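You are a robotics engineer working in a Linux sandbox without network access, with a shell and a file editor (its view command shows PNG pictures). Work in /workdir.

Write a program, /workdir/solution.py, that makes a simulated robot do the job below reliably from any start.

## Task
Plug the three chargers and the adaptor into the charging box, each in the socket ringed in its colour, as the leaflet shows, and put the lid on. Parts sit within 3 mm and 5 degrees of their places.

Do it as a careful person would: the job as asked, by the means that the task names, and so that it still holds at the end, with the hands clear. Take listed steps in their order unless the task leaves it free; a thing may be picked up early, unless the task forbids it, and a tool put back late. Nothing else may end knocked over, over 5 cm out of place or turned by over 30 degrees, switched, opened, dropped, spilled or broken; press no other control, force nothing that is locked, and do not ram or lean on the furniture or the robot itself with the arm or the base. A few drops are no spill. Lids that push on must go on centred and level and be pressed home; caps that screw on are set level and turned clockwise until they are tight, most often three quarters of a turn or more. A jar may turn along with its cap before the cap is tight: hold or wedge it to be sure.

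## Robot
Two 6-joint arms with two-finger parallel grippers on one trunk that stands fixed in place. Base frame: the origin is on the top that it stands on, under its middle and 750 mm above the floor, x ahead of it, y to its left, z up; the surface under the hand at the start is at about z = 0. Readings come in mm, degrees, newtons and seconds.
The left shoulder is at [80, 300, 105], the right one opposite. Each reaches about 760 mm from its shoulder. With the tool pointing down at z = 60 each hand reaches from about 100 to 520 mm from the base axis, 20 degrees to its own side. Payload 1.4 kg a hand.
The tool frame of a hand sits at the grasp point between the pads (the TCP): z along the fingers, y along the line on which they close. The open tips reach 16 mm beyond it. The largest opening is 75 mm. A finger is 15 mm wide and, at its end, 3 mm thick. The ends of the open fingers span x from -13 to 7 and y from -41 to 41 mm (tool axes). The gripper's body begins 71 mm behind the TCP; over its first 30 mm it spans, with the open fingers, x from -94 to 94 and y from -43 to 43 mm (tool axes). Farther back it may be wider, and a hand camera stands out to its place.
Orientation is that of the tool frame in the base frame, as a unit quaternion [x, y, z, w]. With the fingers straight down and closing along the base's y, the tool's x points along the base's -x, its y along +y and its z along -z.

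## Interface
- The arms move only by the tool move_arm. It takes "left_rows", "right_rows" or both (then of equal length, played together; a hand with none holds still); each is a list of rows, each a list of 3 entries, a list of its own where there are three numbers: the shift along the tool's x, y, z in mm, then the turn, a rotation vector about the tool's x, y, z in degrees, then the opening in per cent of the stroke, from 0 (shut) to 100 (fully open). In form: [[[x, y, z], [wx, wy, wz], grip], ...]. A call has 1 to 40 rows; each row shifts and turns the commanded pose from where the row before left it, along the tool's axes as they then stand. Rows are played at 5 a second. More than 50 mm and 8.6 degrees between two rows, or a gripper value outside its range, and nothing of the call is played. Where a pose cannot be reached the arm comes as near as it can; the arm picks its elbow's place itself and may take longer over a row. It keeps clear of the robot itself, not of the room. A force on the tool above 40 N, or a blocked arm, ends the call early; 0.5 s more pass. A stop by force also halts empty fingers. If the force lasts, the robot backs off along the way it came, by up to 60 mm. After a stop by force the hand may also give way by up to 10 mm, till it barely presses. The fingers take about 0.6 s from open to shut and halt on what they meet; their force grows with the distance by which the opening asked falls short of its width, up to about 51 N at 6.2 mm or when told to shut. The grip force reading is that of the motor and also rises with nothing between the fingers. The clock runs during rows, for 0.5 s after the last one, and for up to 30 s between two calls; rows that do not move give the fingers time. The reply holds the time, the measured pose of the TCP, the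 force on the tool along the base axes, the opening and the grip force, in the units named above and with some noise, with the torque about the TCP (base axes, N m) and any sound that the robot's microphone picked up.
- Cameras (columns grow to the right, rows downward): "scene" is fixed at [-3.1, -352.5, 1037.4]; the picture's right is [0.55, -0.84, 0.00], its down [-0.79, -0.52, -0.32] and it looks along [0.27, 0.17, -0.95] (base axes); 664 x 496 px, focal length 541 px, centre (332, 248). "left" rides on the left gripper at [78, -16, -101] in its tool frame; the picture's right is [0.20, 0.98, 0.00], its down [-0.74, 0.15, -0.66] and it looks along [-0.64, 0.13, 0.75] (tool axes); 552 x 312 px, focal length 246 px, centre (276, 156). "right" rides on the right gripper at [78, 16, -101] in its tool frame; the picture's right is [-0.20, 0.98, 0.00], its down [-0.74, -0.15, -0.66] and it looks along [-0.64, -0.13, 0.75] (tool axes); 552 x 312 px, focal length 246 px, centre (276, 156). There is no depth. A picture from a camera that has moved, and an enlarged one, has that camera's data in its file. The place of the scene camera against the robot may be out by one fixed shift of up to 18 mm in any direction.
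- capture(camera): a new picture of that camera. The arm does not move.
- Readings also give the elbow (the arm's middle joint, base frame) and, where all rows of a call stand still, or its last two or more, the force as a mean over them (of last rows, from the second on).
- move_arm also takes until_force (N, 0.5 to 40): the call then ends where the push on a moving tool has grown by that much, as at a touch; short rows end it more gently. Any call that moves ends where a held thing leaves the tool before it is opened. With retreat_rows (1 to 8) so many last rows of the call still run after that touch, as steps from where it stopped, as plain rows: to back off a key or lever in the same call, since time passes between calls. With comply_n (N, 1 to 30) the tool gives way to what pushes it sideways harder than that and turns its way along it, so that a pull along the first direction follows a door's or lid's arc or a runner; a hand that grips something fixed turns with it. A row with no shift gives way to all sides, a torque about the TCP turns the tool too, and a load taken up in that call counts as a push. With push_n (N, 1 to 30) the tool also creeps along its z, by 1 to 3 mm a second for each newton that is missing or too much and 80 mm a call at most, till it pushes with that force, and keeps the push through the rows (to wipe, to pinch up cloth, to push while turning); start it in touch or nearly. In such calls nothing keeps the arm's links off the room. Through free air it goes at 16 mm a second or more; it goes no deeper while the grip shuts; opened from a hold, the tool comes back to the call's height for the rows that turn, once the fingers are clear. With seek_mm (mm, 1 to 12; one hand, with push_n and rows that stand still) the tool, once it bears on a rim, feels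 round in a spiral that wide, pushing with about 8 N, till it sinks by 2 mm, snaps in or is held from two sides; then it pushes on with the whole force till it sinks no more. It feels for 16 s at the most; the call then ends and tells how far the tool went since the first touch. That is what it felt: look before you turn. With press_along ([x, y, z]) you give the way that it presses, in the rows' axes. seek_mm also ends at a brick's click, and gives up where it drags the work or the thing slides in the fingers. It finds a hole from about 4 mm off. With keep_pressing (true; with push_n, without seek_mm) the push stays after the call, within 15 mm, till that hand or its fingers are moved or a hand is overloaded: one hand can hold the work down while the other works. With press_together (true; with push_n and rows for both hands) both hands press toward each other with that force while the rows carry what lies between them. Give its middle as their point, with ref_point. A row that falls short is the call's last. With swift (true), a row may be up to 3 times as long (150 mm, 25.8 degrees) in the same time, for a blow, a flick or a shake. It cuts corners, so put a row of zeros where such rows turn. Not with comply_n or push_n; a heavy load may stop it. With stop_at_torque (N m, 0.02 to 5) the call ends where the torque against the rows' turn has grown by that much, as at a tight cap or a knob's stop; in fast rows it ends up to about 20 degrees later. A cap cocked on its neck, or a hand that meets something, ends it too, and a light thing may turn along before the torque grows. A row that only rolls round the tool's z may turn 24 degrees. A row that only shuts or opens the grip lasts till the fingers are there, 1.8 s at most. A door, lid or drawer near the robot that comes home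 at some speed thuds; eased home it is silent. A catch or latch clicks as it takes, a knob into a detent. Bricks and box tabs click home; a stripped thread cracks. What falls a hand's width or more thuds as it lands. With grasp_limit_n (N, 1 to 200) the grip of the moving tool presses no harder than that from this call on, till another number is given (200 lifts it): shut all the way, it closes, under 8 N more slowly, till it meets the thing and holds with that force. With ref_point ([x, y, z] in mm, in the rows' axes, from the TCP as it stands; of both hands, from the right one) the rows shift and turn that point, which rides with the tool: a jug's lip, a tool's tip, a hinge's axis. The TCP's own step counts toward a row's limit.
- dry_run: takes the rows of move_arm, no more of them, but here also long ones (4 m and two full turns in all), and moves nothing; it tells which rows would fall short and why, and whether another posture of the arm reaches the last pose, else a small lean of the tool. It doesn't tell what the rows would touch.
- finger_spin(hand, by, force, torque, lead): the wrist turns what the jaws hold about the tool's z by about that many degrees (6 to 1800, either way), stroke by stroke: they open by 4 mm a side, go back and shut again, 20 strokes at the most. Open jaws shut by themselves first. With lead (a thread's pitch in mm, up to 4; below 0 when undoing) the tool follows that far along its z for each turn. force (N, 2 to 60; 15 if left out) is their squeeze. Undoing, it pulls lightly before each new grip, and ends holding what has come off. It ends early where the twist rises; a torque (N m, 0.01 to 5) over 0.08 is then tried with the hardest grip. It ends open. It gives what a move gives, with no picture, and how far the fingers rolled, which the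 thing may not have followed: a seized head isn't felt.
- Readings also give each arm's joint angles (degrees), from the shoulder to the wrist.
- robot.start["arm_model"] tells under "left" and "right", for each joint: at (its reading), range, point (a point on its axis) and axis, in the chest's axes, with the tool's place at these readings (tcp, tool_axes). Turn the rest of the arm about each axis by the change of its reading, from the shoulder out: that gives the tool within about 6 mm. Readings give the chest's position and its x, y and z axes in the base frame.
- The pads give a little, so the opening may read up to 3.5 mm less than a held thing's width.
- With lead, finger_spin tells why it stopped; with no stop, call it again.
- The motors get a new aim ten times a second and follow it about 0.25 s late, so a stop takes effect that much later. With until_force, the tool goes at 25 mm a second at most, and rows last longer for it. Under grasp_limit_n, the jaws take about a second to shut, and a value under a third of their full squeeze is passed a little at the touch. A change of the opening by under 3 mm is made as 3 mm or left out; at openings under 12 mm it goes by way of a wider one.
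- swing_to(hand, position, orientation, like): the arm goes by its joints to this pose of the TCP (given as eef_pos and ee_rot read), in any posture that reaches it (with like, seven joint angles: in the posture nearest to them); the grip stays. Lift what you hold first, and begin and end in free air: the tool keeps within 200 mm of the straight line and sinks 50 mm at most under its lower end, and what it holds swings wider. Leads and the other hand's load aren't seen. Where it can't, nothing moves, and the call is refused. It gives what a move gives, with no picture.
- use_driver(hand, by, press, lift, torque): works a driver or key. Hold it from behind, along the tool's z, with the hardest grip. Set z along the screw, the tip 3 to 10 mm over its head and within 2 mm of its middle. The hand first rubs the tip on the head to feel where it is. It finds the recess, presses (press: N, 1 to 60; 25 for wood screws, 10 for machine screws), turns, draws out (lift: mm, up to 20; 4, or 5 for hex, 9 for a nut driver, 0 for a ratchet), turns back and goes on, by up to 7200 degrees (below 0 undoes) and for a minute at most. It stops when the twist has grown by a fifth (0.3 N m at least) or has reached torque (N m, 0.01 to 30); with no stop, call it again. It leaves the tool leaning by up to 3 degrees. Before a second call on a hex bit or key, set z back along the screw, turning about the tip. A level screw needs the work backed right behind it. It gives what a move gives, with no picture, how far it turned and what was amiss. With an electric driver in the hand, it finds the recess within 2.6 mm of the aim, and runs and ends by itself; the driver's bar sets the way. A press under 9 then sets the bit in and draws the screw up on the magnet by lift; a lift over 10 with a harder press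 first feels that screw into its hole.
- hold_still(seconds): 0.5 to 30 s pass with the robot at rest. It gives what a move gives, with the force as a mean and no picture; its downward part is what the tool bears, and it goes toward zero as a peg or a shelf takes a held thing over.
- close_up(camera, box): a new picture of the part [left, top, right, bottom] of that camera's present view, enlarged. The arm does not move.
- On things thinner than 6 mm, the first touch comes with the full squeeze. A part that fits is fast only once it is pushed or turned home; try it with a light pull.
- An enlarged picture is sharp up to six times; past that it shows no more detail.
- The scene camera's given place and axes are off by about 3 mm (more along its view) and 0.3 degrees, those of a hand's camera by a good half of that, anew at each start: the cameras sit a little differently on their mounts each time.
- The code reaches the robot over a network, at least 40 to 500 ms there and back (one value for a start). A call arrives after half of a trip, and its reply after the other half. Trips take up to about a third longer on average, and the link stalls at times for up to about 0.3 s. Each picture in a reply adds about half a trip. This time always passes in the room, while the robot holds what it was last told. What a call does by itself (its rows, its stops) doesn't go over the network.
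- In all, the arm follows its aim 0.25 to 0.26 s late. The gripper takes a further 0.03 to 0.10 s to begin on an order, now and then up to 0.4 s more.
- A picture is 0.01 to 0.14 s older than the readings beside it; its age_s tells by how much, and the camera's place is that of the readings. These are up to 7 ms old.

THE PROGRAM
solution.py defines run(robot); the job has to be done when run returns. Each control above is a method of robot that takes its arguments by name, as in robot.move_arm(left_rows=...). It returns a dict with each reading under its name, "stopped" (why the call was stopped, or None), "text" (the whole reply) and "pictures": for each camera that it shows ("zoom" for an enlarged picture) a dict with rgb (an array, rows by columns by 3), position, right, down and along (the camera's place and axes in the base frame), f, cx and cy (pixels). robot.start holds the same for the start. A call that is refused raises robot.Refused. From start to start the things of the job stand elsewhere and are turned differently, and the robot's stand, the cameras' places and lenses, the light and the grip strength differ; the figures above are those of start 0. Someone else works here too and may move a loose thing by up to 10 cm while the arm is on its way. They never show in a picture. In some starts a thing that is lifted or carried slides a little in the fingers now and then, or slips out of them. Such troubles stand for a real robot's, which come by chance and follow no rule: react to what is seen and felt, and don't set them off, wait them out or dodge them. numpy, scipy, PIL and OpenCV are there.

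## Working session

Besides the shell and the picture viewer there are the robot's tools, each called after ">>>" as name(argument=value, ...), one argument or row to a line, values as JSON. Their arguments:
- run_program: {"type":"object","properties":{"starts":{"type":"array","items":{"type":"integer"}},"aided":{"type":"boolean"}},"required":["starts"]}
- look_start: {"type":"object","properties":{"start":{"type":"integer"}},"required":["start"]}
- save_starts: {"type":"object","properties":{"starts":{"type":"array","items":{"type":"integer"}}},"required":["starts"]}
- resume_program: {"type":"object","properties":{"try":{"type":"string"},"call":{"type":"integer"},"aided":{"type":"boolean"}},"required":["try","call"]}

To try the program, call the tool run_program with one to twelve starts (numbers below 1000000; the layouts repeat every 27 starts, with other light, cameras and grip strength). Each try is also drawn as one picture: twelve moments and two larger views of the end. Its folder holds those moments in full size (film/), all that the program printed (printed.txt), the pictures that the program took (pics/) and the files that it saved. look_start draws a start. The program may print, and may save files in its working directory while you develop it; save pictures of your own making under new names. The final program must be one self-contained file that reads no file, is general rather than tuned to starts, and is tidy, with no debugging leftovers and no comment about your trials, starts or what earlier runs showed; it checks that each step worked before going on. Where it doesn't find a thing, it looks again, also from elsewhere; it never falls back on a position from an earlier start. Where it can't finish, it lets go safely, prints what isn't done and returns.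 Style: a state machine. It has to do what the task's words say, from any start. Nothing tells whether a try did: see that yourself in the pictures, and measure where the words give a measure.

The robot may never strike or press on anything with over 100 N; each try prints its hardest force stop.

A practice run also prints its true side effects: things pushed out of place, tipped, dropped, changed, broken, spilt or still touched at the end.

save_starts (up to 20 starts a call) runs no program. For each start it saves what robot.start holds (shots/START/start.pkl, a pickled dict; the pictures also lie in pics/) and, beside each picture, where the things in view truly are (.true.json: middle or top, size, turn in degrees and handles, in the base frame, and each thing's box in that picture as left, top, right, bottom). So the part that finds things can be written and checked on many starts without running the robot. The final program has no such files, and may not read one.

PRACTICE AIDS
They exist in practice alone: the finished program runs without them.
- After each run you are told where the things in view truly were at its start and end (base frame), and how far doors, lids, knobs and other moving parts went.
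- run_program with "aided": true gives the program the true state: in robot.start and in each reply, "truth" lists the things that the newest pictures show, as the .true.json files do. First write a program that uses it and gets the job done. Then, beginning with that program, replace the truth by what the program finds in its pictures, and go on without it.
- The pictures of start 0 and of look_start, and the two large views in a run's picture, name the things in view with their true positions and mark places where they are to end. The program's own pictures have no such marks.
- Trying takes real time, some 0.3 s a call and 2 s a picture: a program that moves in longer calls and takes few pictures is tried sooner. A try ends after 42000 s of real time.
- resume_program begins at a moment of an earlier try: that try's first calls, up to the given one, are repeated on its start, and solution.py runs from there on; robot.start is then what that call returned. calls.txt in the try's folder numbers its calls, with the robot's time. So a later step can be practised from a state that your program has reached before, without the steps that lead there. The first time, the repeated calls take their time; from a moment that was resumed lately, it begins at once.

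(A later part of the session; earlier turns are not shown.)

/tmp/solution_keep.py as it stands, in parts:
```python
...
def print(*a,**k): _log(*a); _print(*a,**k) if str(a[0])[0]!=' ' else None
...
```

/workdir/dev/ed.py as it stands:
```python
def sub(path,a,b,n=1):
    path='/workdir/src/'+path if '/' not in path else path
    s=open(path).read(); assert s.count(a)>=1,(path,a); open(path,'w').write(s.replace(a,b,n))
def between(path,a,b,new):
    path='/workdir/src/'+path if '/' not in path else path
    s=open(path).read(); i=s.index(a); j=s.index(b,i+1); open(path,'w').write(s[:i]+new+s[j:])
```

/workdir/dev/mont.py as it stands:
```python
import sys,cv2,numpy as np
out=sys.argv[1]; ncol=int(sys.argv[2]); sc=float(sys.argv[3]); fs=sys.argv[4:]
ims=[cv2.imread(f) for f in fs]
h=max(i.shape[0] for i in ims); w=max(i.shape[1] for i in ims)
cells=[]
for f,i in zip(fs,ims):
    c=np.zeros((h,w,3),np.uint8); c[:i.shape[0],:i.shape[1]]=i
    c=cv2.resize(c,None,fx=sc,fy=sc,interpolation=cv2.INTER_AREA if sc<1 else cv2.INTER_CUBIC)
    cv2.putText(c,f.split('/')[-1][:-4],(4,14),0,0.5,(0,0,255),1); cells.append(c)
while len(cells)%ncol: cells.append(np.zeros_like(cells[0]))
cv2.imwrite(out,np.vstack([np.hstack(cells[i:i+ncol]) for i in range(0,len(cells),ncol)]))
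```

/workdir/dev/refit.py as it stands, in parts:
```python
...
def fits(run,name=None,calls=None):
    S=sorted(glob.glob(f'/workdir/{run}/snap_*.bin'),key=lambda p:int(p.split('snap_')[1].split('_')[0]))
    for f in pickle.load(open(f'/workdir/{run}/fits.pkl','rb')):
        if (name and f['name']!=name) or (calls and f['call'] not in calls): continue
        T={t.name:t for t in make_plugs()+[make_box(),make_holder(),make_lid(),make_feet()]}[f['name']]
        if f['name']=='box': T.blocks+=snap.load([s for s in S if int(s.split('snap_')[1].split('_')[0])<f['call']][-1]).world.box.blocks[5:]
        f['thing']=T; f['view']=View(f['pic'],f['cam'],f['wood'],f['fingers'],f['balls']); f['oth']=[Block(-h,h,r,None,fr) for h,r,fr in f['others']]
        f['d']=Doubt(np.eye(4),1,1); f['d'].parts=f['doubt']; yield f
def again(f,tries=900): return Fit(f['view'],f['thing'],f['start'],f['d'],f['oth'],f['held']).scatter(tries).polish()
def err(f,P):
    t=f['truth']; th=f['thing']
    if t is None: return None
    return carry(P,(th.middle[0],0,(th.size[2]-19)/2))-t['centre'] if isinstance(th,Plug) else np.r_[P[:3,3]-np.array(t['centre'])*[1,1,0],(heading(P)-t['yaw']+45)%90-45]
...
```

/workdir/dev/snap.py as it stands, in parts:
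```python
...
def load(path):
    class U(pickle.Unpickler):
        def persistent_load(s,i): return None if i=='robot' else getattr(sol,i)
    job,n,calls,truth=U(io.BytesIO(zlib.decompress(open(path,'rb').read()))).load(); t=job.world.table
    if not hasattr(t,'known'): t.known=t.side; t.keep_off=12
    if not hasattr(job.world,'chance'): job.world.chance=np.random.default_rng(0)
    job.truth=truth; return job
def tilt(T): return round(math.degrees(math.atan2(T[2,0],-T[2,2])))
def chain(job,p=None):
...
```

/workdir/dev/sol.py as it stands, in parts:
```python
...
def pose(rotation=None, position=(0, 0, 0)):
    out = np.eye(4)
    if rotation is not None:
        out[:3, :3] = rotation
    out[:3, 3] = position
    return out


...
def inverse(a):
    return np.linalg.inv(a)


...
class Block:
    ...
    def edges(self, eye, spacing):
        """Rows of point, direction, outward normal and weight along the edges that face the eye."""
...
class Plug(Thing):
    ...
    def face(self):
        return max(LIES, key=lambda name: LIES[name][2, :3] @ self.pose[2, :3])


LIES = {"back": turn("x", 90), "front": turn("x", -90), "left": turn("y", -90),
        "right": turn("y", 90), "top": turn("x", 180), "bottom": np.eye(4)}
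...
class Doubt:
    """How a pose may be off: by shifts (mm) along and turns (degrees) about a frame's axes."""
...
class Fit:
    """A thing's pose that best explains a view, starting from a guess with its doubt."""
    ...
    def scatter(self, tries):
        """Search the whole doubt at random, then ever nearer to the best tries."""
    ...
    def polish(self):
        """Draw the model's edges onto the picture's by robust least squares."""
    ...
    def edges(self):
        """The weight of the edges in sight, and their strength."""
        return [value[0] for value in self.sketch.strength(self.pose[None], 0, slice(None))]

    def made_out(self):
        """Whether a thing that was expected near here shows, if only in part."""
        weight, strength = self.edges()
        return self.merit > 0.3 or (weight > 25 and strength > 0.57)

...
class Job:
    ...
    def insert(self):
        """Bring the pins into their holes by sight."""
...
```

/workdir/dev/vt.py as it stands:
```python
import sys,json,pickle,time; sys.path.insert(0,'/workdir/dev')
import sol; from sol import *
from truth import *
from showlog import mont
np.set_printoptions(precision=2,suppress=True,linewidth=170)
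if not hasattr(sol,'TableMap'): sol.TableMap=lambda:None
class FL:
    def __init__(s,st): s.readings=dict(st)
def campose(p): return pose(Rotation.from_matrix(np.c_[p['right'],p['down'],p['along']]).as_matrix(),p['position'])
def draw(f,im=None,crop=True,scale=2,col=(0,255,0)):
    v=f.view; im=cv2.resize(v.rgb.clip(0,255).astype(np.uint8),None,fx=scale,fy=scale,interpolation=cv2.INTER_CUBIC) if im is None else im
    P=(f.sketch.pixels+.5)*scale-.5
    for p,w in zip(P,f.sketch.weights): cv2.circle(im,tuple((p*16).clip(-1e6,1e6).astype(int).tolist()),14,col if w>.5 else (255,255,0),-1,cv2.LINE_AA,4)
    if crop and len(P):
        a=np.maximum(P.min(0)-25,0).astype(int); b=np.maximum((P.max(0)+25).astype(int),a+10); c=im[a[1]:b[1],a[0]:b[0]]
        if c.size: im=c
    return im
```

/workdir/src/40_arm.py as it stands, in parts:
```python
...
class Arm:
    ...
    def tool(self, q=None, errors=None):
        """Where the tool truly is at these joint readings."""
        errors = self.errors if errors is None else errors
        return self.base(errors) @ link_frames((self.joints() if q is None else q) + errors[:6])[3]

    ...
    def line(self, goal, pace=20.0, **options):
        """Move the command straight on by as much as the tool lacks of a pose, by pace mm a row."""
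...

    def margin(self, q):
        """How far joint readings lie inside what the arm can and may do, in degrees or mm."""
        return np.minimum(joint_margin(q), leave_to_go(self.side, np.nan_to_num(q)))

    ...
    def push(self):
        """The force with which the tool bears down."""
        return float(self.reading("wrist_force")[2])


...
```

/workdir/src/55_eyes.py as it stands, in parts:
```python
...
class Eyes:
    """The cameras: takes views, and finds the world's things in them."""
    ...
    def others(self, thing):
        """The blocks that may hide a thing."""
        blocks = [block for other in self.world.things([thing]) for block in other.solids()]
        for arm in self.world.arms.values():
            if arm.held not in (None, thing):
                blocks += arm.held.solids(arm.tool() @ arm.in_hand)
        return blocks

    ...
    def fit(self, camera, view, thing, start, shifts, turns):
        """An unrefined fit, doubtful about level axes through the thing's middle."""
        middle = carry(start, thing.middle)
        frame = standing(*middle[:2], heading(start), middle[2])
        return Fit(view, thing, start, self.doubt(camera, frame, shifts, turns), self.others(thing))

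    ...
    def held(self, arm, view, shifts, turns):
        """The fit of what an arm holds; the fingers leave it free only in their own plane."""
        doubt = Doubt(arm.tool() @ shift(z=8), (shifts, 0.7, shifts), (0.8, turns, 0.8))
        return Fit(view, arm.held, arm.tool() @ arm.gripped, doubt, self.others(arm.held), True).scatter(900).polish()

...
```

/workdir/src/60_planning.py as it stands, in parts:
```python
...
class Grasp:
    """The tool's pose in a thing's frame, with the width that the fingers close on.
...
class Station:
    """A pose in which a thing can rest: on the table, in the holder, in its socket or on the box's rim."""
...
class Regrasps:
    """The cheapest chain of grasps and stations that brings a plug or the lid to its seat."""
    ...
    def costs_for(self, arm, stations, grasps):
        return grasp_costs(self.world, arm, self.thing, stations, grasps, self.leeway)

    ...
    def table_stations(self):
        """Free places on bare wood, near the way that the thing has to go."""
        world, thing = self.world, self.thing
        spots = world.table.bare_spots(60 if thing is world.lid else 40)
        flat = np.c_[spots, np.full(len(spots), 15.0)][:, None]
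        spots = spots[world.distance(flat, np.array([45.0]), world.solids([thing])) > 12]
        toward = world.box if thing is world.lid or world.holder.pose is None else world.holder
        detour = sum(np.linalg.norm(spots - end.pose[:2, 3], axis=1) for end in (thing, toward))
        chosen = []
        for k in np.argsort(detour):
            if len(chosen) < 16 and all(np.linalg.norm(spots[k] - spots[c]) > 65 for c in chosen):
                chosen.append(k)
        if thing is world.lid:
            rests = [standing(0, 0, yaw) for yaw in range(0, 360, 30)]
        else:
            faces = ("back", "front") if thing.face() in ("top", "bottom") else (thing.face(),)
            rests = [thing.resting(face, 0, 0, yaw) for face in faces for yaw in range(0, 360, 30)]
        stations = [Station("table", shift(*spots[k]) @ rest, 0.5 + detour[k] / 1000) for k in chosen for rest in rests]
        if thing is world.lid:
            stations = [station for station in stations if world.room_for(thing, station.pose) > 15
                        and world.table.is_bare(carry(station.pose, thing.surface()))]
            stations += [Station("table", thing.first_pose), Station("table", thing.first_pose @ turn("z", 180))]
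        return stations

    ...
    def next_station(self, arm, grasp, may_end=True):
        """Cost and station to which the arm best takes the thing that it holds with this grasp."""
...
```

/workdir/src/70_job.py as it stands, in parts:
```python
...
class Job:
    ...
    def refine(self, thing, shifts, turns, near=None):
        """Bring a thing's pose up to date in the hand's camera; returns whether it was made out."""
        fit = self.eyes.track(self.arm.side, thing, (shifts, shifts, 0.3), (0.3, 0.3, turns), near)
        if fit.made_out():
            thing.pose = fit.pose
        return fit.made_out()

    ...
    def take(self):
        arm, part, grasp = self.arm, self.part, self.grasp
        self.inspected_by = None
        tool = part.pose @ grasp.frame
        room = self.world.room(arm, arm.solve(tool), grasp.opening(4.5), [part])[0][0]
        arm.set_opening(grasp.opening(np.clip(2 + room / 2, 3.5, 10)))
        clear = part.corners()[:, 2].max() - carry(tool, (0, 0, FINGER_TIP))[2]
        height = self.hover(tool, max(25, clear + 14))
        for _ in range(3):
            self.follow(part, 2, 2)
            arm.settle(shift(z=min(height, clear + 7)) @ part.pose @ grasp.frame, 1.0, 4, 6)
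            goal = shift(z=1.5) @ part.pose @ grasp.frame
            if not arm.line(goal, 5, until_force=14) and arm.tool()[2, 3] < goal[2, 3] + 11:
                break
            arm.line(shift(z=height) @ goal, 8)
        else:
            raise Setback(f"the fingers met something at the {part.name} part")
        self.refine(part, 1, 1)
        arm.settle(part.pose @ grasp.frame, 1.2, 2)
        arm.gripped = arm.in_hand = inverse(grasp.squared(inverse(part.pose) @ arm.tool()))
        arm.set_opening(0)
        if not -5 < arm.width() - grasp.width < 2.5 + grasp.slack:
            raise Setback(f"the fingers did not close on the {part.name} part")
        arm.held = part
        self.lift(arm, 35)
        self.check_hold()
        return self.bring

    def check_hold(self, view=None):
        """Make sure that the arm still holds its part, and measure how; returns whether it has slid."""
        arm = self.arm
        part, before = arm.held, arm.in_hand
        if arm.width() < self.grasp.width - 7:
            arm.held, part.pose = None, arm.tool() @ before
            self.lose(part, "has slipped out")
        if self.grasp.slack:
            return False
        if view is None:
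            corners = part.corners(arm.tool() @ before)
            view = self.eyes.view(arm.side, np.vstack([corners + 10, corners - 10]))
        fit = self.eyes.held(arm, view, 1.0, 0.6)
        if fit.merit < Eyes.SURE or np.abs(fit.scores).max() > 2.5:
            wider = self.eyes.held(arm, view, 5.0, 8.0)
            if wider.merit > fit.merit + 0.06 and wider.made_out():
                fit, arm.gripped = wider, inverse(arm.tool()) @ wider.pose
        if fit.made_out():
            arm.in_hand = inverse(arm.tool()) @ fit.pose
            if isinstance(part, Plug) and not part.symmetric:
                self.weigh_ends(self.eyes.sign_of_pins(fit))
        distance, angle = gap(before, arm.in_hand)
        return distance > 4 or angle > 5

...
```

```bash
cd /workdir && cat > /tmp/a.py <<'E'
import sys; sys.path.insert(0,'/workdir/dev')
from snap import *
for f in ['runs/039_start18/snap_224_bring.bin','runs/039_start24/snap_044_bring.bin']:
    job=load(f); w=job.world; p=job.part; arm=job.arm
    g2=Grasp(inverse(arm.in_hand),job.grasp.width)
    r=Regrasps(w,p,True,0,False); c,s=r.next_station(arm,g2); print(c,s.kind,s.pose[:3,3])
E
python3 /tmp/a.py; grep -n "^\[.*\] \(==\|!!\)" runs/039_start23/log.txt | grep -v "choose\|next_part\|bring\|withdraw" | cut -c1-130 | head -70
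```

```text
10.321026308562992 table [ 400. -379.   14.]
10.643241725721131 table [ 380. -243.   13.]
1:[0] == begin  t=0 real=0
3:[1] == survey  t=0 real=1
17:[16] == inspect  t=6 real=61
33:[33] == take blue right w34 tilt -44 q[ 38.  27.  13.  11.  22. -27.] t=57 real=108
43:[50] !! SETBACK the fingers met something at the blue part
46:[54] == inspect  t=89 real=138
49:[58] == take blue right w34 tilt -44 q[ 38.  27.  13.  11.  23. -28.] t=97 real=146
57:[73] == set_down holder [ 320. -155.   27.] tilt 46 q[-2. 11. 42. 40. 46. 85.] t=118 real=170
66:[87] == inspect  t=143 real=197
83:[105] == take blue left w34 tilt -23 q[-57.  49. -39.  61. -15.  27.] t=189 real=238
91:[119] == insert socket [269. 169.  34.] tilt -23 q[-33. -14.  40.  46.  10. -36.] t=209 real=255
108:[138] == push_home  t=233 real=285
111:[146] == check_plug  t=246 real=299
115:[147] == inspect  t=246 real=303
119:[152] == take black left w40 tilt -8 q[-76.  42. -20.  66.   5. -74.] t=255 real=319
127:[166] == set_down table [138. -70.  17.] tilt -9 q[-82.  27.   4.  57. -10.  63.] t=274 real=339
132:[174] == inspect  t=294 real=358
135:[179] == take black right w40 tilt -48 q[ 98. -23.  63.  26. -44.  58.] t=307 real=373
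143:[193] == set_down holder [ 330. -153.   30.] tilt 41 q[ 1.  9. 39. 41. 41. 90.] t=327 real=391
152:[208] == inspect  t=353 real=423
156:[213] == take black right w40 tilt -20 q[ 26.   7.  23.  51.  18. -64.] t=364 real=437
165:[226] == insert socket [273. 116.  35.] tilt -18 q[ 65.  43. -31.  70. -16.  62.] t=381 real=454
176:[235] !! SETBACK the right arm stays short of its aim
182:[241] == insert socket [268. 117.  34.] tilt -20 q[ 65.  42. -33.  71. -17.  62.] t=403 real=484
201:[259] == push_home  t=422 real=511
204:[267] == check_plug  t=435 real=527
208:[268] == inspect  t=435 real=532
213:[278] == take pink left w36 tilt 12 q[-75.  13.  27.  59.   6.  42.] t=458 real=565
221:[292] == set_down table [400. 219.  14.] tilt 12 q[ -2.  22.  17.  53. -15. -96.] t=479 real=585
223:[293] !! SETBACK the left arm was stopped in row 10 (left hand): the held thing left the tool; the commanded pose is now the m
225:[295] !! SETBACK the pink part has slipped out
228:[300] == survey  t=494 real=594
231:[304] == inspect  t=501 real=642
234:[307] !! SETBACK the pink part cannot be taken where it lies
237:[311] == survey  t=570 real=746
244:[326] == scout  t=599 real=784
258:[368] !! SETBACK not found: pink
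261:[372] == survey  t=700 real=877
264:[376] == inspect  t=708 real=916
267:[379] !! SETBACK the pink part cannot be taken where it lies
270:[383] == survey  t=779 real=985
278:[399] == scout  t=807 real=1020
287:[446] !! SETBACK not found: pink
290:[450] == survey  t=944 real=1117
293:[454] == inspect  t=951 real=1158
296:[457] !! SETBACK the pink part cannot be taken where it lies
299:[461] == survey  t=1024 real=1230
306:[476] == scout  t=1054 real=1267
311:[485] == inspect  t=1079 real=1321
314:[489] !! SETBACK the pink part cannot be taken where it lies
317:[493] == survey  t=1156 real=1397
325:[509] == scout  t=1186 real=1438
337:[549] !! SETBACK not found: pink
340:[553] == survey  t=1297 real=1527
343:[557] == inspect  t=1304 real=1573
346:[560] !! SETBACK the pink part cannot be taken where it lies
349:[564] == survey  t=1377 real=1652
356:[579] == scout  t=1408 real=1690
360:[587] == inspect  t=1433 real=1744
363:[591] !! SETBACK the pink part cannot be taken where it lies
366:[595] == survey  t=1510 real=1822
373:[610] == scout  t=1541 real=1860
388:[656] !! SETBACK not found: pink
391:[660] == survey  t=1680 real=1967
394:[664] == inspect  t=1687 real=2011
397:[667] !! SETBACK the pink part cannot be taken where it lies
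400:[671] == survey  t=1760 real=2080
408:[687] == scout  t=1791 real=2121
426:[737] !! SETBACK not found: pink
429:[741] == survey  t=1932 real=2241
```

```bash
cd /workdir && sed -n 33,48p runs/039_start23/log.txt | cut -c1-240; sed -n 165,181p runs/039_start23/log.txt | cut -c1-240; sed -n 221,236p runs/039_start23/log.txt | cut -c1-240; ls runs/039_start23/f30* ; python3 dev/mont.py view/m.png 2 0.8 runs/039_start23/f307_identify_pink.jpg $(ls runs/039_start23/film/11*) $(ls runs/039_start23/f304*|head -1)
```

```text
[33] == take blue right w34 tilt -44 q[ 38.  27.  13.  11.  22. -27.] t=57 real=108
[36]   fit blue m0.61 sh0.69 st0.90 li0.72 ha0.04 pin0/0.00 moved [-0.7  0.   1.4] [0.  0.4 0.8] err [ 0.2 -1.1 -0.7]
[40]    settle 4 [1.5 0.3 3.6] [ 0.2 -0.6  0.2]
[41]    move {'until_force': 14} [-0.1  0.3  1.7] [-0.1  0.2 -0.3] []
[43]   fit blue m0.59 sh0.69 st0.85 li0.78 ha0.05 pin0/0.00 moved [0.7 0.7 0.8] [ 0.3 -0.1 -0.3] err [ 0.9 -0.4  0.1]
[44]    settle 1 [0.4 0.1 2. ] [ 0.3 -0.4 -0.2]
[45]    move {'until_force': 14} [-0.2  0.   0.5] [-0.2  0.3  0.5] []
[47]   fit blue m0.59 sh0.69 st0.84 li0.80 ha0.05 pin0/0.00 moved [-1.1  1.3 -0. ] [ 0.2 -0.   0.1] err [-0.2  0.9  0.1]
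[48]    settle 1 [-0.2  0.7 -0.9] [ 0.4 -0.5  0.2]
[49]    move {'until_force': 14} [ 0.5 -0.3  1.1] [ 0.   0.2 -0.5] []
[50] !! SETBACK the fingers met something at the blue part
[50] == withdraw  t=83 real=128
[54] == choose  t=89 real=132
[54] == inspect  t=89 real=138
[57]   identify blue m0.82 sh1.00 st0.96 li0.87 ha0.07 pin48/0.91 moved [ 0.1 -0.2 -0.9] [-0.4 -0.5 -0.1] err [-1.2  0.6 -0.2]
[57] == choose  t=97 real=143
[226] == insert socket [273. 116.  35.] tilt -18 q[ 65.  43. -31.  70. -16.  62.] t=381 real=454
[228]   held black m0.24 sh0.71 st0.35 li0.98 ha0.00 pin3/0.00 moved [-1.6  0.1 -2.4] [ 0.3  0.  -0.2] err [ 0.7  0.7 22.3] true [270.0, 115.0, 88.0] 1
[228]   held black m0.30 sh0.73 st0.41 li0.98 ha0.00 pin5/0.20 moved [ -3.    0.4 -12.6] [ 0.6  4.2 -0.1] err [ 0.1  1.  12. ] true [270.0, 115.0, 88.0] 1
[228]   fit box m0.58 sh0.54 st0.84 li0.89 moved [-4.6  0.5 -0.3] [0.1 0.7 0.2] err [-1.6  0.6  0. ]
[230]    settle 2 [ 0.1 -0.4 -0.1] [ 0.1  0.2 -0. ]
[231]    settle 1 [-0.  -0.4 -1.8] [ 0.1  0.2 -0. ]
[232]   held black m0.23 sh0.71 st0.34 li0.97 ha0.00 pin3/0.00 moved [-1.4 -0.  -2.7] [ 0.3 -0.  -0.1] err [ 1.2  0.9 21.2] true [266.0, 116.0, 65.0] 2
[232]   held black m0.28 sh0.74 st0.45 li0.83 ha0.00 pin7/0.21 moved [-3.4 -0.3 -5.2] [-0.   3.2 -0.3] err [-0.1  0.7 18.7] true [266.0, 116.0, 65.0] 2
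[232]   fit box m0.53 sh0.54 st0.76 li0.89 moved [-0.2  0.1 -0.2] [-0.  -0.1 -0. ] err [-1.8  0.8 -0.2]
[234]    move {} [ 0.  -0.1 10.2] [-0.6  0.6  0.4] []
[235]    move {} [-0.9 -4.1 11.5] [-0.5  0.1 -0.3] []
[235] !! SETBACK the right arm stays short of its aim
[235] == withdraw  t=397 real=473
[240]   held black m0.26 sh0.74 st0.36 li0.97 ha0.00 pin3/0.00 moved [-1.7  0.1 -1.8] [ 0.2  0.  -0.3] err [ 0.1  0.2 22.7] true [268.0, 117.0, 91.0] 1
[240]   held black m0.33 sh0.67 st0.46 li0.97 ha0.00 pin0/0.00 moved [ -3.4   0.6 -12.9] [-0.   1.9 -0. ] err [-1.2  0.9 11.5] true [268.0, 117.0, 91.0] 1
[240] == choose  t=403 real=482
[240] == bring  t=403 real=482
[292] == set_down table [400. 219.  14.] tilt 12 q[ -2.  22.  17.  53. -15. -96.] t=479 real=585
[293]    move {} [ 0.2 -0.3 -0.7] [ 0.1  0.  -0.2] ['heard: thud', 'stopped in row 10 (left hand): the held thing left the tool; the commanded pose is now the measured one']
[293] !! SETBACK the left arm was stopped in row 10 (left hand): the held thing left the tool; the commanded pose is now the measured one
[293] == withdraw  t=485 real=588
[295] !! SETBACK the pink part has slipped out
[295] == withdraw  t=488 real=590
[300] == choose  t=494 real=594
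[300] == survey  t=494 real=594
[304]   identify pink m0.67 sh1.00 st0.84 li0.98 ha0.21 pin48/0.74 moved [ 0.3 -0.3 -3.8] [-0.2 -0.2  1.8] err [-0.1 -7.6 -7.8]
[304] == choose  t=501 real=601
[304] == inspect  t=501 real=642
[307]   identify pink m0.77 sh1.00 st0.94 li0.86 ha0.19 pin48/0.90 moved [ 0.3 -0.4  0.6] [-0.1 -0.3 -4.5] err [-0.7 -8.7 -6.9]
[307] == choose  t=535 real=662
[307] !! SETBACK the pink part cannot be taken where it lies
[307] == withdraw  t=535 real=730
[311] == choose  t=570 real=746
runs/039_start23/f304_identify_pink.jpg
runs/039_start23/f307_identify_pink.jpg
```

View /workdir/view/m.png

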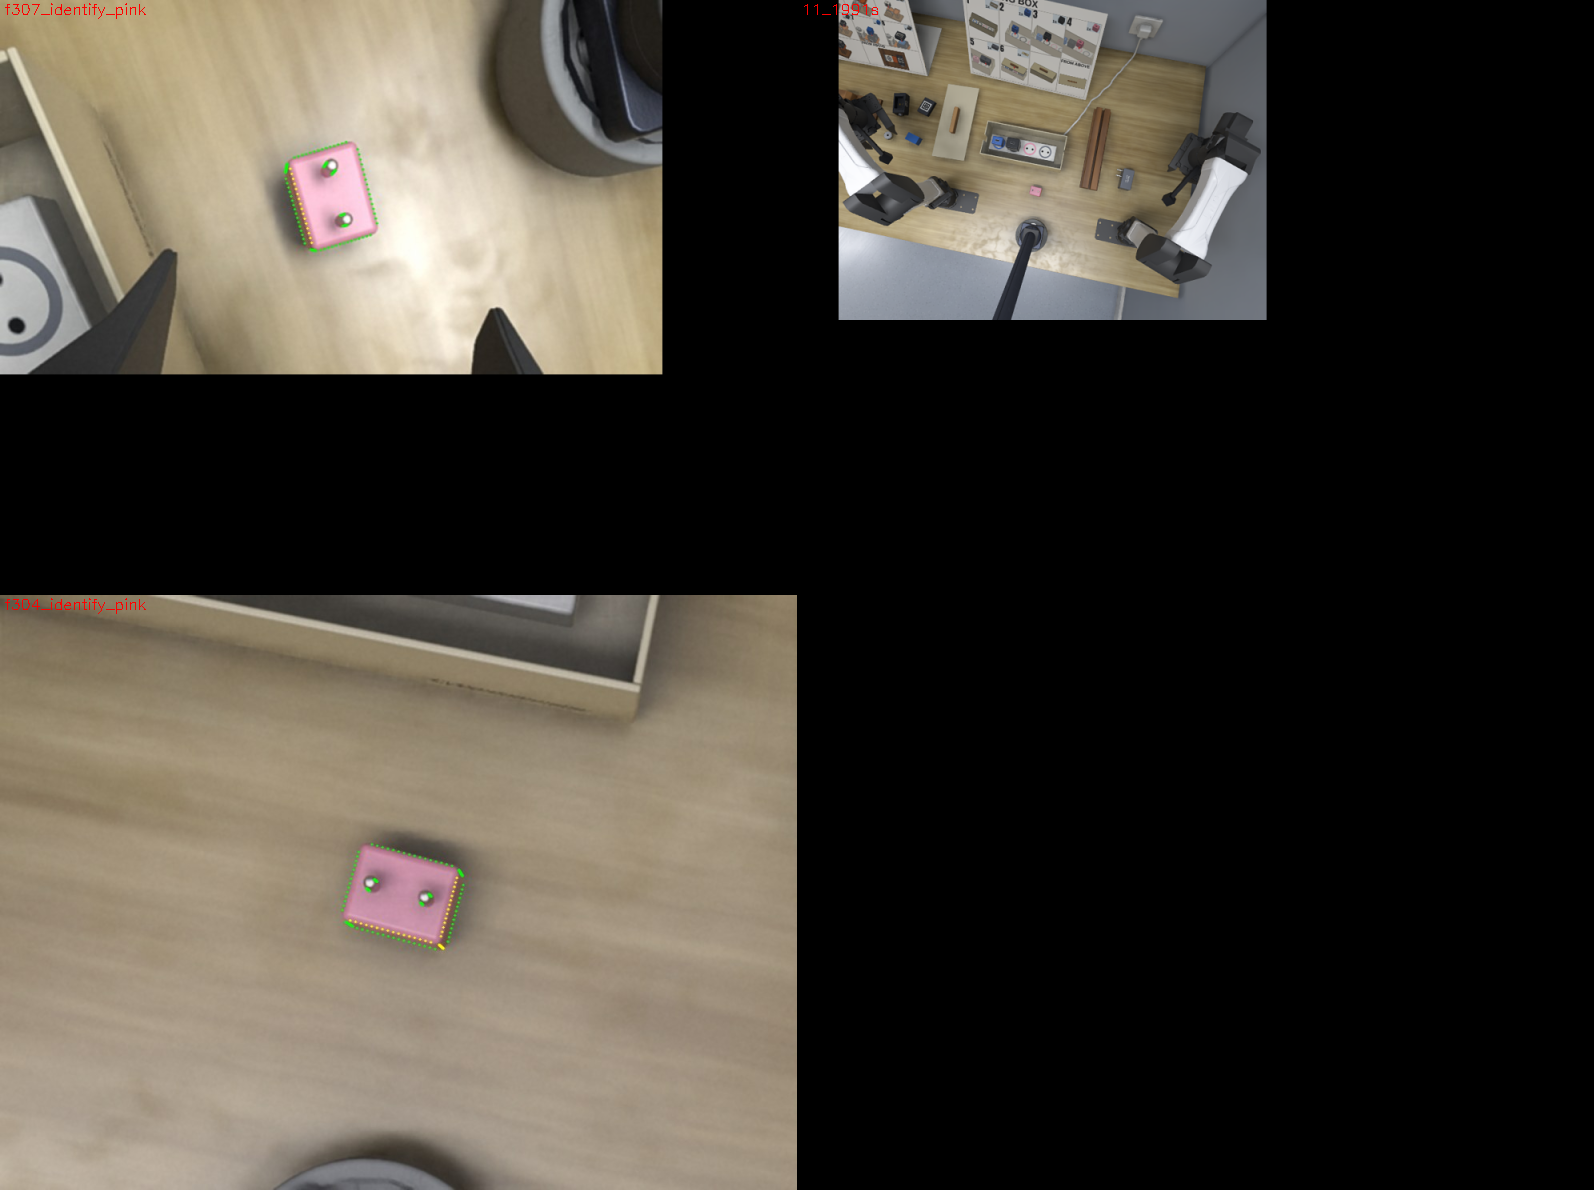

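```bash
cd /workdir && sed -n 152,165p runs/039_start23/log.txt | cut -c1-200; sed -n 182,207p runs/039_start23/log.txt | cut -c1-200;  python3 dev/mont.py view/m.png 2 0.8 runs/039_start23/f22[0-9]_held* runs/039_start23/f232_held* runs/039_start23/f24[0-4]_held*; ls runs/039_start23/f22[0-9]_held* runs/039_start23/f232_held* runs/039_start23/f24[0-4]_held*; cat dev/slips.py
```

```text
[208] == inspect  t=353 real=423
[211]   fit holder m0.56 sh0.71 st0.82 li0.71 moved [-0.8  0.4  0.5] [-0.2 -0.   0.1] err [-1.9 -1.8  0.6]
[212]   identify black m0.63 sh0.69 st0.90 li0.98 ha0.39 pin0/0.00 moved [-0.2  1.4 -2.8] [ 1.8  0.1 -0.4] err [-1.6  0.5 -2.8]
[212] == choose  t=364 real=435
[213] == take black right w40 tilt -20 q[ 26.   7.  23.  51.  18. -64.] t=364 real=437
[216]   fit black m0.51 sh0.59 st0.84 li0.78 ha0.25 pin0/0.00 moved [ 1.3 -0.6  1.3] [-0.1  0.1 -0.8] err [-0.2 -0.1 -1.5]
[218]    settle 2 [-0.1 -0.4 -0.1] [-0.2  0.4  0.1]
[219]    move {'until_force': 14} [-0.3  0.3  1.4] [0.1 0.2 0.2] []
[220]   fit black m0.48 sh0.49 st0.83 li0.79 ha0.24 pin0/0.00 moved [-0.7  0.7 -0.1] [ 0.  -0.   0.1] err [-0.9  0.6 -1.6]
[222]    settle 2 [1.1 0.7 2.6] [ 0.1 -0.5  0.1]
[225]   held black m-0.01 sh0.71 st0.26 li0.60 ha0.00 pin3/0.00 moved [-0.1 -1.9 -1.9] [ 0.   0.4 -0.3] err [-0.7  0.3 22.8] true [330.0, -154.0, 45.0] 0
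[225]   held black m0.04 sh0.69 st0.27 li0.66 ha0.00 pin0/0.00 moved [-0.1 -0.3 -8.3] [ 6.4 -0.3 -0. ] err [-0.9  0.6 16.3] true [330.0, -154.0, 45.0] 0
[225] == bring  t=381 real=450
[226] == insert socket [273. 116.  35.] tilt -18 q[ 65.  43. -31.  70. -16.  62.] t=381 real=454
[241] == insert socket [268. 117.  34.] tilt -20 q[ 65.  42. -33.  71. -17.  62.] t=403 real=484
[243]   held black m0.23 sh0.64 st0.34 li0.97 ha0.00 pin0/0.00 moved [ 0.  -0.1 -1.9] [-0.2  0.   0.2] err [-0.9  1.2 10.1] true [269.0, 115.0, 92.0] 1
[243]   held black m0.60 sh0.67 st0.76 li0.98 ha0.00 pin0/0.00 moved [ -1.4   0.2 -11.4] [-0.2  2.7  0.8] err [-1.8  1.5  0.7] true [269.0, 115.0, 92.0] 1
[243]   fit box m0.61 sh0.46 st0.89 li0.91 moved [-0.1  0.2  0.4] [0.  0.1 0. ] err [-1.9  1.   0.2]
[245]    settle 2 [ 0.2  0.8 -2.4] [-0.1  0.2  0.3]
[247]    settle 2 [-0.3  0.9  3.2] [-0.1  0.1 -0.2]
[248]   held black m0.58 sh0.68 st0.73 li0.98 ha0.00 pin0/0.00 moved [ 0.2 -1.  -0.1] [-0.5  0.   0.1] err [-1.   0.2  0.9] true [270.0, 115.0, 83.0] 2
[248]   fit box m0.58 sh0.42 st0.89 li0.90 moved [ 0.8 -0.3  0.7] [ 0.  -0.1 -0.1] err [-1.1  0.7  0.9]
[251]    settle 3 [-0.  -0.4 -0.1] [-0.5  0.1  0.3]
[252]   held black m0.54 sh0.67 st0.68 li0.98 ha0.00 pin0/0.00 moved [-0.1 -0.6 -0. ] [-0.1  0.2  0.5] err [-1.1  0.7  1.2] true [270.0, 117.0, 77.0] 2
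[252]   held black m0.64 sh0.69 st0.79 li0.98 ha0.00 pin0/0.00 moved [ 1.9 -1.  -0.8] [-0.5 -2.1 -0.4] err [0.4 0.4 0.4] true [270.0, 117.0, 77.0] 2
[252]   fit box m0.58 sh0.41 st0.89 li0.90 moved [ 0.1 -0.2 -0. ] [-0.   0.  -0.2] err [-1.   0.5  0.8]
[254]    settle 2 [ 0.1  0.5 -0.6] [-0.2 -0.2 -0.1]
[255]   held black m0.63 sh0.69 st0.78 li0.96 ha0.00 pin0/0.00 moved [ 0.  -0.1 -0.2] [-0.1  0.1 -0.3] err [ 1.2 -1.  -0.8] true [268.0, 117.0, 73.0] 0
[255]   fit box m0.58 sh0.42 st0.89 li0.89 moved [ 0.9 -0.9 -0.7] [-0.2  0.  -0. ] err [-0.  -0.4  0.1]
[257]    settle 2 [-0.2 -0.4  0.5] [-0.2 -0.3  0.2]
[258]    move {'until_force': 10} [-0.2  0.1  4.2] [-0.5  0.8  0.6] []
[259]   held black m0.63 sh0.69 st0.78 li0.98 ha0.00 pin0/0.00 moved [ 0.5 -0.3 -0.6] [-0.4  0.1 -0.5] err [ 0.6  0.1 -2.4] true [270.0, 116.0, 58.0] 0
[259]   fit box m0.55 sh0.37 st0.90 li0.89 moved [-1.2  0.5 -0.6] [-0.  -0.1  0.1] err [-1.3  0.  -0.5]
[259] == push_home  t=422 real=511
[262]    move {} [-0.7 -0.4 15.1] [0.1 0.2 0.8] []
[263]    move {} [-1.1 -1.1 20.3] [ 3.4 -2.7  0.8] ['heard: snap']
[267] == check_plug  t=435 real=527
[268]   fit black m0.48 sh0.69 st0.85 li0.95 ha0.89 pin0/0.00 moved [ 0.5  0.9 -0.8] [-0.7  0.3  0. ] err [-0.4  1.1 -1.4]
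[268] == next_part  t=435 real=528
[268] == choose  t=435 real=528
runs/039_start23/f225_held_black.jpg
runs/039_start23/f228_held_black.jpg
runs/039_start23/f232_held_black.jpg
runs/039_start23/f240_held_black.jpg
runs/039_start23/f243_held_black.jpg
import sys,glob,re; sys.path.insert(0,'/workdir/dev')
from snap import *
N={'blue':'blue charger','black':'black charger','pink':'pink charger','grey':'grey adaptor','lid':'charging box lid'}
for d in sorted(sum([glob.glob(f'/workdir/runs/{a}*') for a in sys.argv[1:]],[])):
    try: log=open(d+'/log.txt').read()
    except: continue
    for m in re.finditer(r'\[(\d+)\] !! SETBACK.*left the tool',log):
        n=int(m[1]); j=load(f'{d}/snap_{n:03d}_withdraw.bin'); a=j.arm; p=a.held
        at=a.tool()@a.in_hand
        later=sorted([f for f in glob.glob(d+'/snap_*_inspect.bin') if int(f.split('snap_')[1].split('_')[0])>n],key=lambda f:int(f.split('snap_')[1].split('_')[0]))
        t=load(later[0]).truth[N[p.name]] if later else {}
        print(d.split('/')[-1],p.name,'from',p.centre().round(),'at',carry(at,p.middle).round(),'ends',t.get('centre'),t.get('tilt'),'box',j.world.box.pose[:2,3].round())
```

View /workdir/view/m.png

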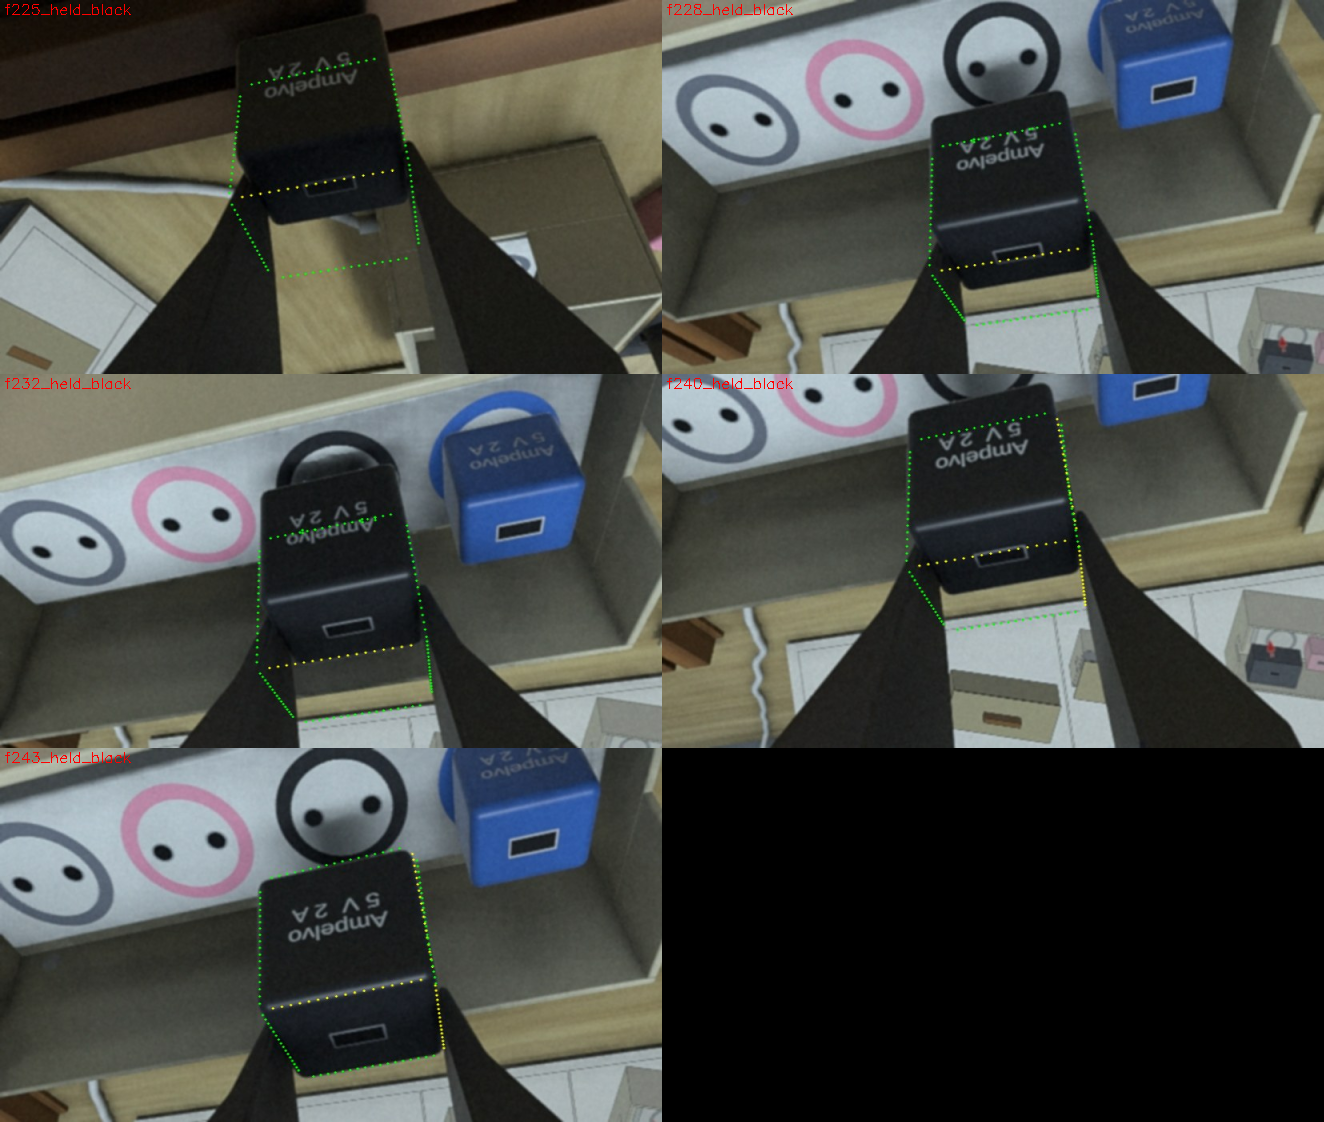

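```bash
cd /workdir && grep -n "def made_out" -A6 src/50_vision.py && sed -n '/^class Fit/,$p' src/50_vision.py && cat > dev/heldstat.py <<'E'
import sys,glob,re,numpy as np
rows=[]
for d in sorted(sum([glob.glob(f'/workdir/runs/{a}*') for a in sys.argv[1:]],[])):
    try: log=open(d+'/log.txt').read()
    except: continue
    by={}
    for m in re.finditer(r'\[(\d+)\]   held (\w+) m(\S+) sh(\S+) st(\S+) .*? err \[(.*?)\]',log):
        by.setdefault(int(m[1]),[]).append((m[2],float(m[3]),float(m[5]),np.array(m[6].split(),float)))
    for c,v in by.items():
        b=max(v,key=lambda x:x[1]); e=b[3] if b[0]!='lid' else b[3]*[1,1,0]
        rows.append((d.split('/')[-1],c,b[0],b[1],b[2],np.linalg.norm(e).round(1),len(v)))
print(len(rows),'wider used',sum(r[-1]>1 for r in rows))
for r in rows:
    if r[4]<0.6 or r[5]>6.5: print(*r)
E
python3 dev/heldstat.py 038 039
```

```text
297:    def made_out(self):
298-        """Whether a thing that was expected near here shows, if only in part."""
299-        weight, strength = self.edges()
300-        return self.merit > 0.3 or (weight > 25 and strength > 0.57)
301-
302-    def pins(self):
303-        """How many edge points of a plug's pins are in sight, and their strength."""
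class Fit:
    """A thing's pose that best explains a view, starting from a guess with its doubt."""

    def __init__(self, view, thing, start, doubt, others=(), held=False):
        self.view, self.thing, self.start, self.doubt = view, thing, start, doubt
        self.others, self.held = others, held
        self.scores, self.pose = np.zeros(doubt.count()), start
        self.sketch = self.sketched()
        self.merit = -1.0

    def sketched(self):
        return Sketch(self.view, self.thing, self.pose, self.others, self.held)

    def adopt(self, scores):
        self.scores, self.pose = scores, self.doubt.poses(self.start, scores[None])[0]

    def scatter(self, tries):
        """Search the whole doubt at random, then ever nearer to the best tries."""
        sketch, count = self.sketch, self.doubt.count()
        shown = self.view.inside(sketch.pixels, -20)
        if shown.sum() < 8:
            return self
        slopes = sketch.slopes(self.doubt, self.start, self.scores)[shown].reshape(-1, count)
        stiffness = slopes.T @ slopes / len(slopes)
        spread = 2 ** round(np.clip(math.log2(math.sqrt(np.trace(stiffness)) / 3 + 1e-3), 1, 3))
        chance = np.random.default_rng(0)
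        scores = np.vstack([self.scores, 1.2 * chance.standard_normal((tries, count))])
        for size in (spread, spread, max(2, spread // 2), 2):
            merits = sketch.merit(self.doubt.poses(self.start, scores), size, 1 + len(sketch.points) // 150)
            merits = merits - 0.004 * (scores ** 2).sum(1)
            leaders = scores[np.argsort(-merits)[:2 + tries // 300]]
            narrow = np.linalg.cholesky(np.linalg.inv(4 * np.eye(count) + 6 * stiffness / size ** 2))
            jitter = chance.standard_normal((len(leaders), 60, count)) @ narrow.T
            scores = np.vstack([leaders, (leaders[:, None] + jitter).reshape(-1, count)])
        self.adopt(leaders[0])
        self.merit = merits.max()
        return self

    def polish(self):
        """Draw the model's edges onto the picture's by robust least squares."""
        for round_, reach in enumerate((4, 3, 3, 2, 2, 1.5, 1.5)):
            if round_ in (0, 3):
                self.sketch = self.sketched()
            sketch = self.sketch
            if len(sketch.points) < 8:
                return self
            sketch.place(self.pose)
            found, clear = sketch.search(reach)
            slopes = np.einsum("ni,nik->nk", sketch.normals, sketch.slopes(self.doubt, self.start, self.scores))
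            noise = np.hypot(0.6, 0.4 * sketch.scales)
            step = np.zeros(len(self.scores))
            for _ in range(4):
                misses = found - slopes @ step
                weights = sketch.weights * clear / (1 + (misses / (0.5 * reach)) ** 2) ** 2 / noise ** 2
                step = np.linalg.solve(slopes.T @ (slopes * weights[:, None]) + np.eye(len(step)),
                                       slopes.T @ (weights * found) - self.scores)
            self.adopt(self.scores + step)
        sketch.place(self.pose)
        self.merit = sketch.merit(self.pose[None], 0)[0] - 0.002 * self.scores @ self.scores
        return self

    def edges(self):
        """The weight of the edges in sight, and their strength."""
        return [value[0] for value in self.sketch.strength(self.pose[None], 0, slice(None))]

    def made_out(self):
        """Whether a thing that was expected near here shows, if only in part."""
        weight, strength = self.edges()
        return self.merit > 0.3 or (weight > 25 and strength > 0.57)

    def pins(self):
        """How many edge points of a plug's pins are in sight, and their strength."""
        return [value[0] for value in self.sketch.strength(self.pose[None], 0, self.sketch.parts > 0)]
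786 wider used 142
038_start8 160 black 0.65 0.95 7.6 1
039_start12 433 grey 0.16 0.43 11.3 2
039_start19 449 lid 0.57 0.79 7.3 1
039_start21 204 black 0.67 0.93 7.4 2
039_start23 225 black 0.04 0.27 16.3 2
039_start23 228 black 0.3 0.41 12.0 2
039_start23 232 black 0.28 0.45 18.7 2
039_start23 240 black 0.33 0.46 11.6 2
039_start25 562 grey 0.67 0.84 7.3 1
```

```bash
cd /workdir && python3 - <<'E'
import sys; sys.path.insert(0,'/workdir/dev')
from ed import *
between('70_job.py','''        if fit.merit < Eyes.SURE or np.abs(fit.scores).max() > 2.5:''','''        if fit.made_out():
            arm.in_hand''','''        for shifts, turns, good_enough in ((5, 8, Eyes.SURE), (13, 12, Eyes.PLAUSIBLE)):
            if fit.merit < good_enough or np.abs(fit.scores).max() > 2.5:
                wider = self.eyes.held(arm, view, shifts, turns)
                if wider.merit > fit.merit + 0.06 and wider.made_out():
                    fit, arm.gripped = wider, inverse(arm.tool()) @ wider.pose
''')
sub('55_eyes.py','''        return Fit(view, arm.held, arm.tool() @ arm.gripped, doubt, self.others(arm.held), True).scatter(900).polish()''','''        fit = Fit(view, arm.held, arm.tool() @ arm.gripped, doubt, self.others(arm.held), True)
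        return fit.scatter(int(max(900, 300 * shifts))).polish()''')
sub('70_job.py','''            if not arm.line(goal, 5, until_force=14) and arm.tool()[2, 3] < goal[2, 3] + 11:
                break''','''            if arm.sink(goal):
                break''')
sub('40_arm.py','''    def margin(self, q):''','''    def sink(self, goal):
        """Go down to a pose; returns whether the tool got near it without meeting anything."""
        for _ in range(2):
            if self.line(goal, 5, until_force=14):
                return False
            if self.tool()[2, 3] < goal[2, 3] + 11:
                return True
            if self.push() > 5:
                return False
        return False

    def margin(self, q):''')
sub('60_planning.py','''            faces = ("back", "front") if thing.face() in ("top", "bottom") else (thing.face(),)''','''            faces = {"top": ("top", "back", "front"), "bottom": ("back", "front")}.get(thing.face(), (thing.face(),))''')
E
./build.sh dev/tail.py; cat dev/refit.py; cat > /tmp/a.py <<'E'
import sys,time; sys.path.insert(0,'/workdir/dev')
from snap import *
job=load('runs/039_start23/snap_307_choose.bin'); w=job.world; p=job.part
print(p.pose.round(2))
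t=time.time(); print(chain(job),time.time()-t)
E
python3 /tmp/a.py
```

```text
import sys,glob; sys.path.insert(0,'/workdir/dev')
from vt import *
import snap,sol
np.set_printoptions(precision=1,suppress=True,linewidth=170)
def fits(run,name=None,calls=None):
    S=sorted(glob.glob(f'/workdir/{run}/snap_*.bin'),key=lambda p:int(p.split('snap_')[1].split('_')[0]))
    for f in pickle.load(open(f'/workdir/{run}/fits.pkl','rb')):
        if (name and f['name']!=name) or (calls and f['call'] not in calls): continue
        T={t.name:t for t in make_plugs()+[make_box(),make_holder(),make_lid(),make_feet()]}[f['name']]
        if f['name']=='box': T.blocks+=snap.load([s for s in S if int(s.split('snap_')[1].split('_')[0])<f['call']][-1]).world.box.blocks[5:]
        f['thing']=T; f['view']=View(f['pic'],f['cam'],f['wood'],f['fingers'],f['balls']); f['oth']=[Block(-h,h,r,None,fr) for h,r,fr in f['others']]
        f['d']=Doubt(np.eye(4),1,1); f['d'].parts=f['doubt']; yield f
def again(f,tries=900): return Fit(f['view'],f['thing'],f['start'],f['d'],f['oth'],f['held']).scatter(tries).polish()
def err(f,P):
    t=f['truth']; th=f['thing']
    if t is None: return None
    return carry(P,(th.middle[0],0,(th.size[2]-19)/2))-t['centre'] if isinstance(th,Plug) else np.r_[P[:3,3]-np.array(t['centre'])*[1,1,0],(heading(P)-t['yaw']+45)%90-45]
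if __name__=='__main__':
    ims=[];lab=[]
    for f in fits(sys.argv[1],sys.argv[2],[int(c) for c in sys.argv[3:]]):
        g=again(f); print(f['call'],'old',err(f,f['pose']),'new',err(f,g.pose),'m%.2f'%g.merit,np.round(g.edges(),2).tolist()); ims.append(draw(g,crop=False)); lab.append(f['call'])
    mont(ims[-6:],2,690,390,labels=lab[-6:])
[[  0.1   1.   -0.  136.3]
 [  1.   -0.1  -0.   16.3]
 [ -0.   -0.   -1.   37.6]
 [  0.    0.    0.    1. ]]
 NONE 5.336053371429443
```

```bash
cd /workdir && cat > /tmp/a.py <<'E'
import sys,time; sys.path.insert(0,'/workdir/dev')
from snap import *
job=load('runs/039_start23/snap_307_choose.bin'); w=job.world; p=job.part
for eff in Regrasps.EFFORTS[1:]:
    t=time.time(); r=Regrasps(w,p,*eff[:3])
    here=np.hstack([r.costs_for(a,[Station('table',p.pose)],r.grasps)[0] for a in r.arms])
    print(eff,len(r.stations),len(r.grasps),'here',np.isfinite(here).sum(),'onward',np.isfinite(r.onward).sum(),'both',np.isfinite(here+r.onward).sum(),round(time.time()-t))
    for f in ('top','back','front'):
        ks=[k for k,s in enumerate(r.stations) if s.kind=='table' and max(LIES,key=lambda n:LIES[n][2,:3]@s.pose[2,:3])==f]
        print('   ',f,len(ks),np.isfinite(r.remaining[ks]).sum(),np.isfinite(r.costs[ks]).any(1).sum())
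    print([ (r.arms[k//len(r.grasps)].side[0],tilt(p.pose@r.grasps[k%len(r.grasps)].frame)) for k in np.flatnonzero(np.isfinite(here))][::6])
E
python3 /tmp/a.py; cat > /tmp/b.py <<'E'
import sys; sys.path.insert(0,'/workdir/dev')
from refit import *
for run,name,calls in (('runs/039_start23','black',[225,228,232]),('runs/039_start12','grey',[433])):
    seen=set()
    for f in fits(run,name,calls):
        if f['call'] in seen or not f['held']: continue
        seen.add(f['call']); fr=f['doubt'][0][0]
        f['d']=Doubt(fr,(13,.7,13),(.8,12,.8)); g=again(f,3900); print(f['call'],err(f,f['pose']),err(f,g.pose),g.merit,g.edges())
E
python3 /tmp/b.py
```

```text
(True, 0.0, False, 19) 608 488 here 49 onward 592 both 0 5
    top 192 0 188
    back 192 178 178
    front 192 178 178
[('l', -2), ('l', -2), ('l', -26), ('l', -50), ('r', -2), ('r', -26), ('r', -50), ('r', -26), ('r', -2)]
(True, 3.0, False, 30) 608 1568 here 209 onward 2408 both 209 21
    top 192 188 188
    back 192 182 182
    front 192 182 182
[('l', -2), ('l', -6), ('l', -14), ('l', -18), ('l', -26), ('l', -2), ('l', -10), ('l', -14), ('l', -22), ('l', -26), ('l', -34), ('l', -38), ('l', -46), ('l', -50), ('l', 18), ('l', 10), ('l', 6), ('r', -6), ('r', -6), ('r', -10), ('r', -18), ('r', -22), ('r', -30), ('r', 2), ('r', 6), ('r', 10), ('r', -54), ('r', -46), ('r', -42), ('r', -34), ('r', -30), ('r', -22), ('r', -18), ('r', -10), ('r', -6)]
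(True, 1.5, True, inf) 608 1648 here 292 onward 2558 both 290 23
    top 192 188 188
    back 192 182 182
    front 192 182 182
[('l', -2), ('l', -6), ('l', -14), ('l', -18), ('l', -26), ('l', -6), ('l', -10), ('l', -18), ('l', -22), ('l', -30), ('l', -34), ('l', -42), ('l', -46), ('l', -54), ('l', 14), ('l', 10), ('l', 2), ('l', 9), ('l', -24), ('l', 10), ('l', -23), ('l', -6), ('l', -18), ('l', -47), ('r', -2), ('r', -6), ('r', -14), ('r', -18), ('r', -26), ('r', -30), ('r', 2), ('r', 10), ('r', 14), ('r', -50), ('r', -42), ('r', -38), ('r', -30), ('r', -26), ('r', -18), ('r', -14), ('r', -6), ('r', -2), ('r', -20), ('r', -5), ('r', -31), ('r', 2), ('r', -17), ('r', -31), ('r', -42)]
225 [-0.7  0.3 22.8] [-0.9 -1.1  0. ] 0.42254198116159186 [np.float64(101.80000000000001), np.float64(0.6664409918560043)]
228 [ 0.7  0.7 22.3] [-0.   0.7 -0.9] 0.6305053069416737 [np.float64(108.80000000000001), np.float64(0.7860606697996099)]
232 [ 1.2  0.9 21.2] [ 0.1  0.4 -1.8] 0.5993124020354811 [np.float64(108.80000000000001), np.float64(0.7605824377419288)]
433 [ 0.8 -2.2 22.4] [ 1.  -1.6  1.7] 0.4573306209927725 [np.float64(113.80000000000001), np.float64(0.7804419262767373)]
```

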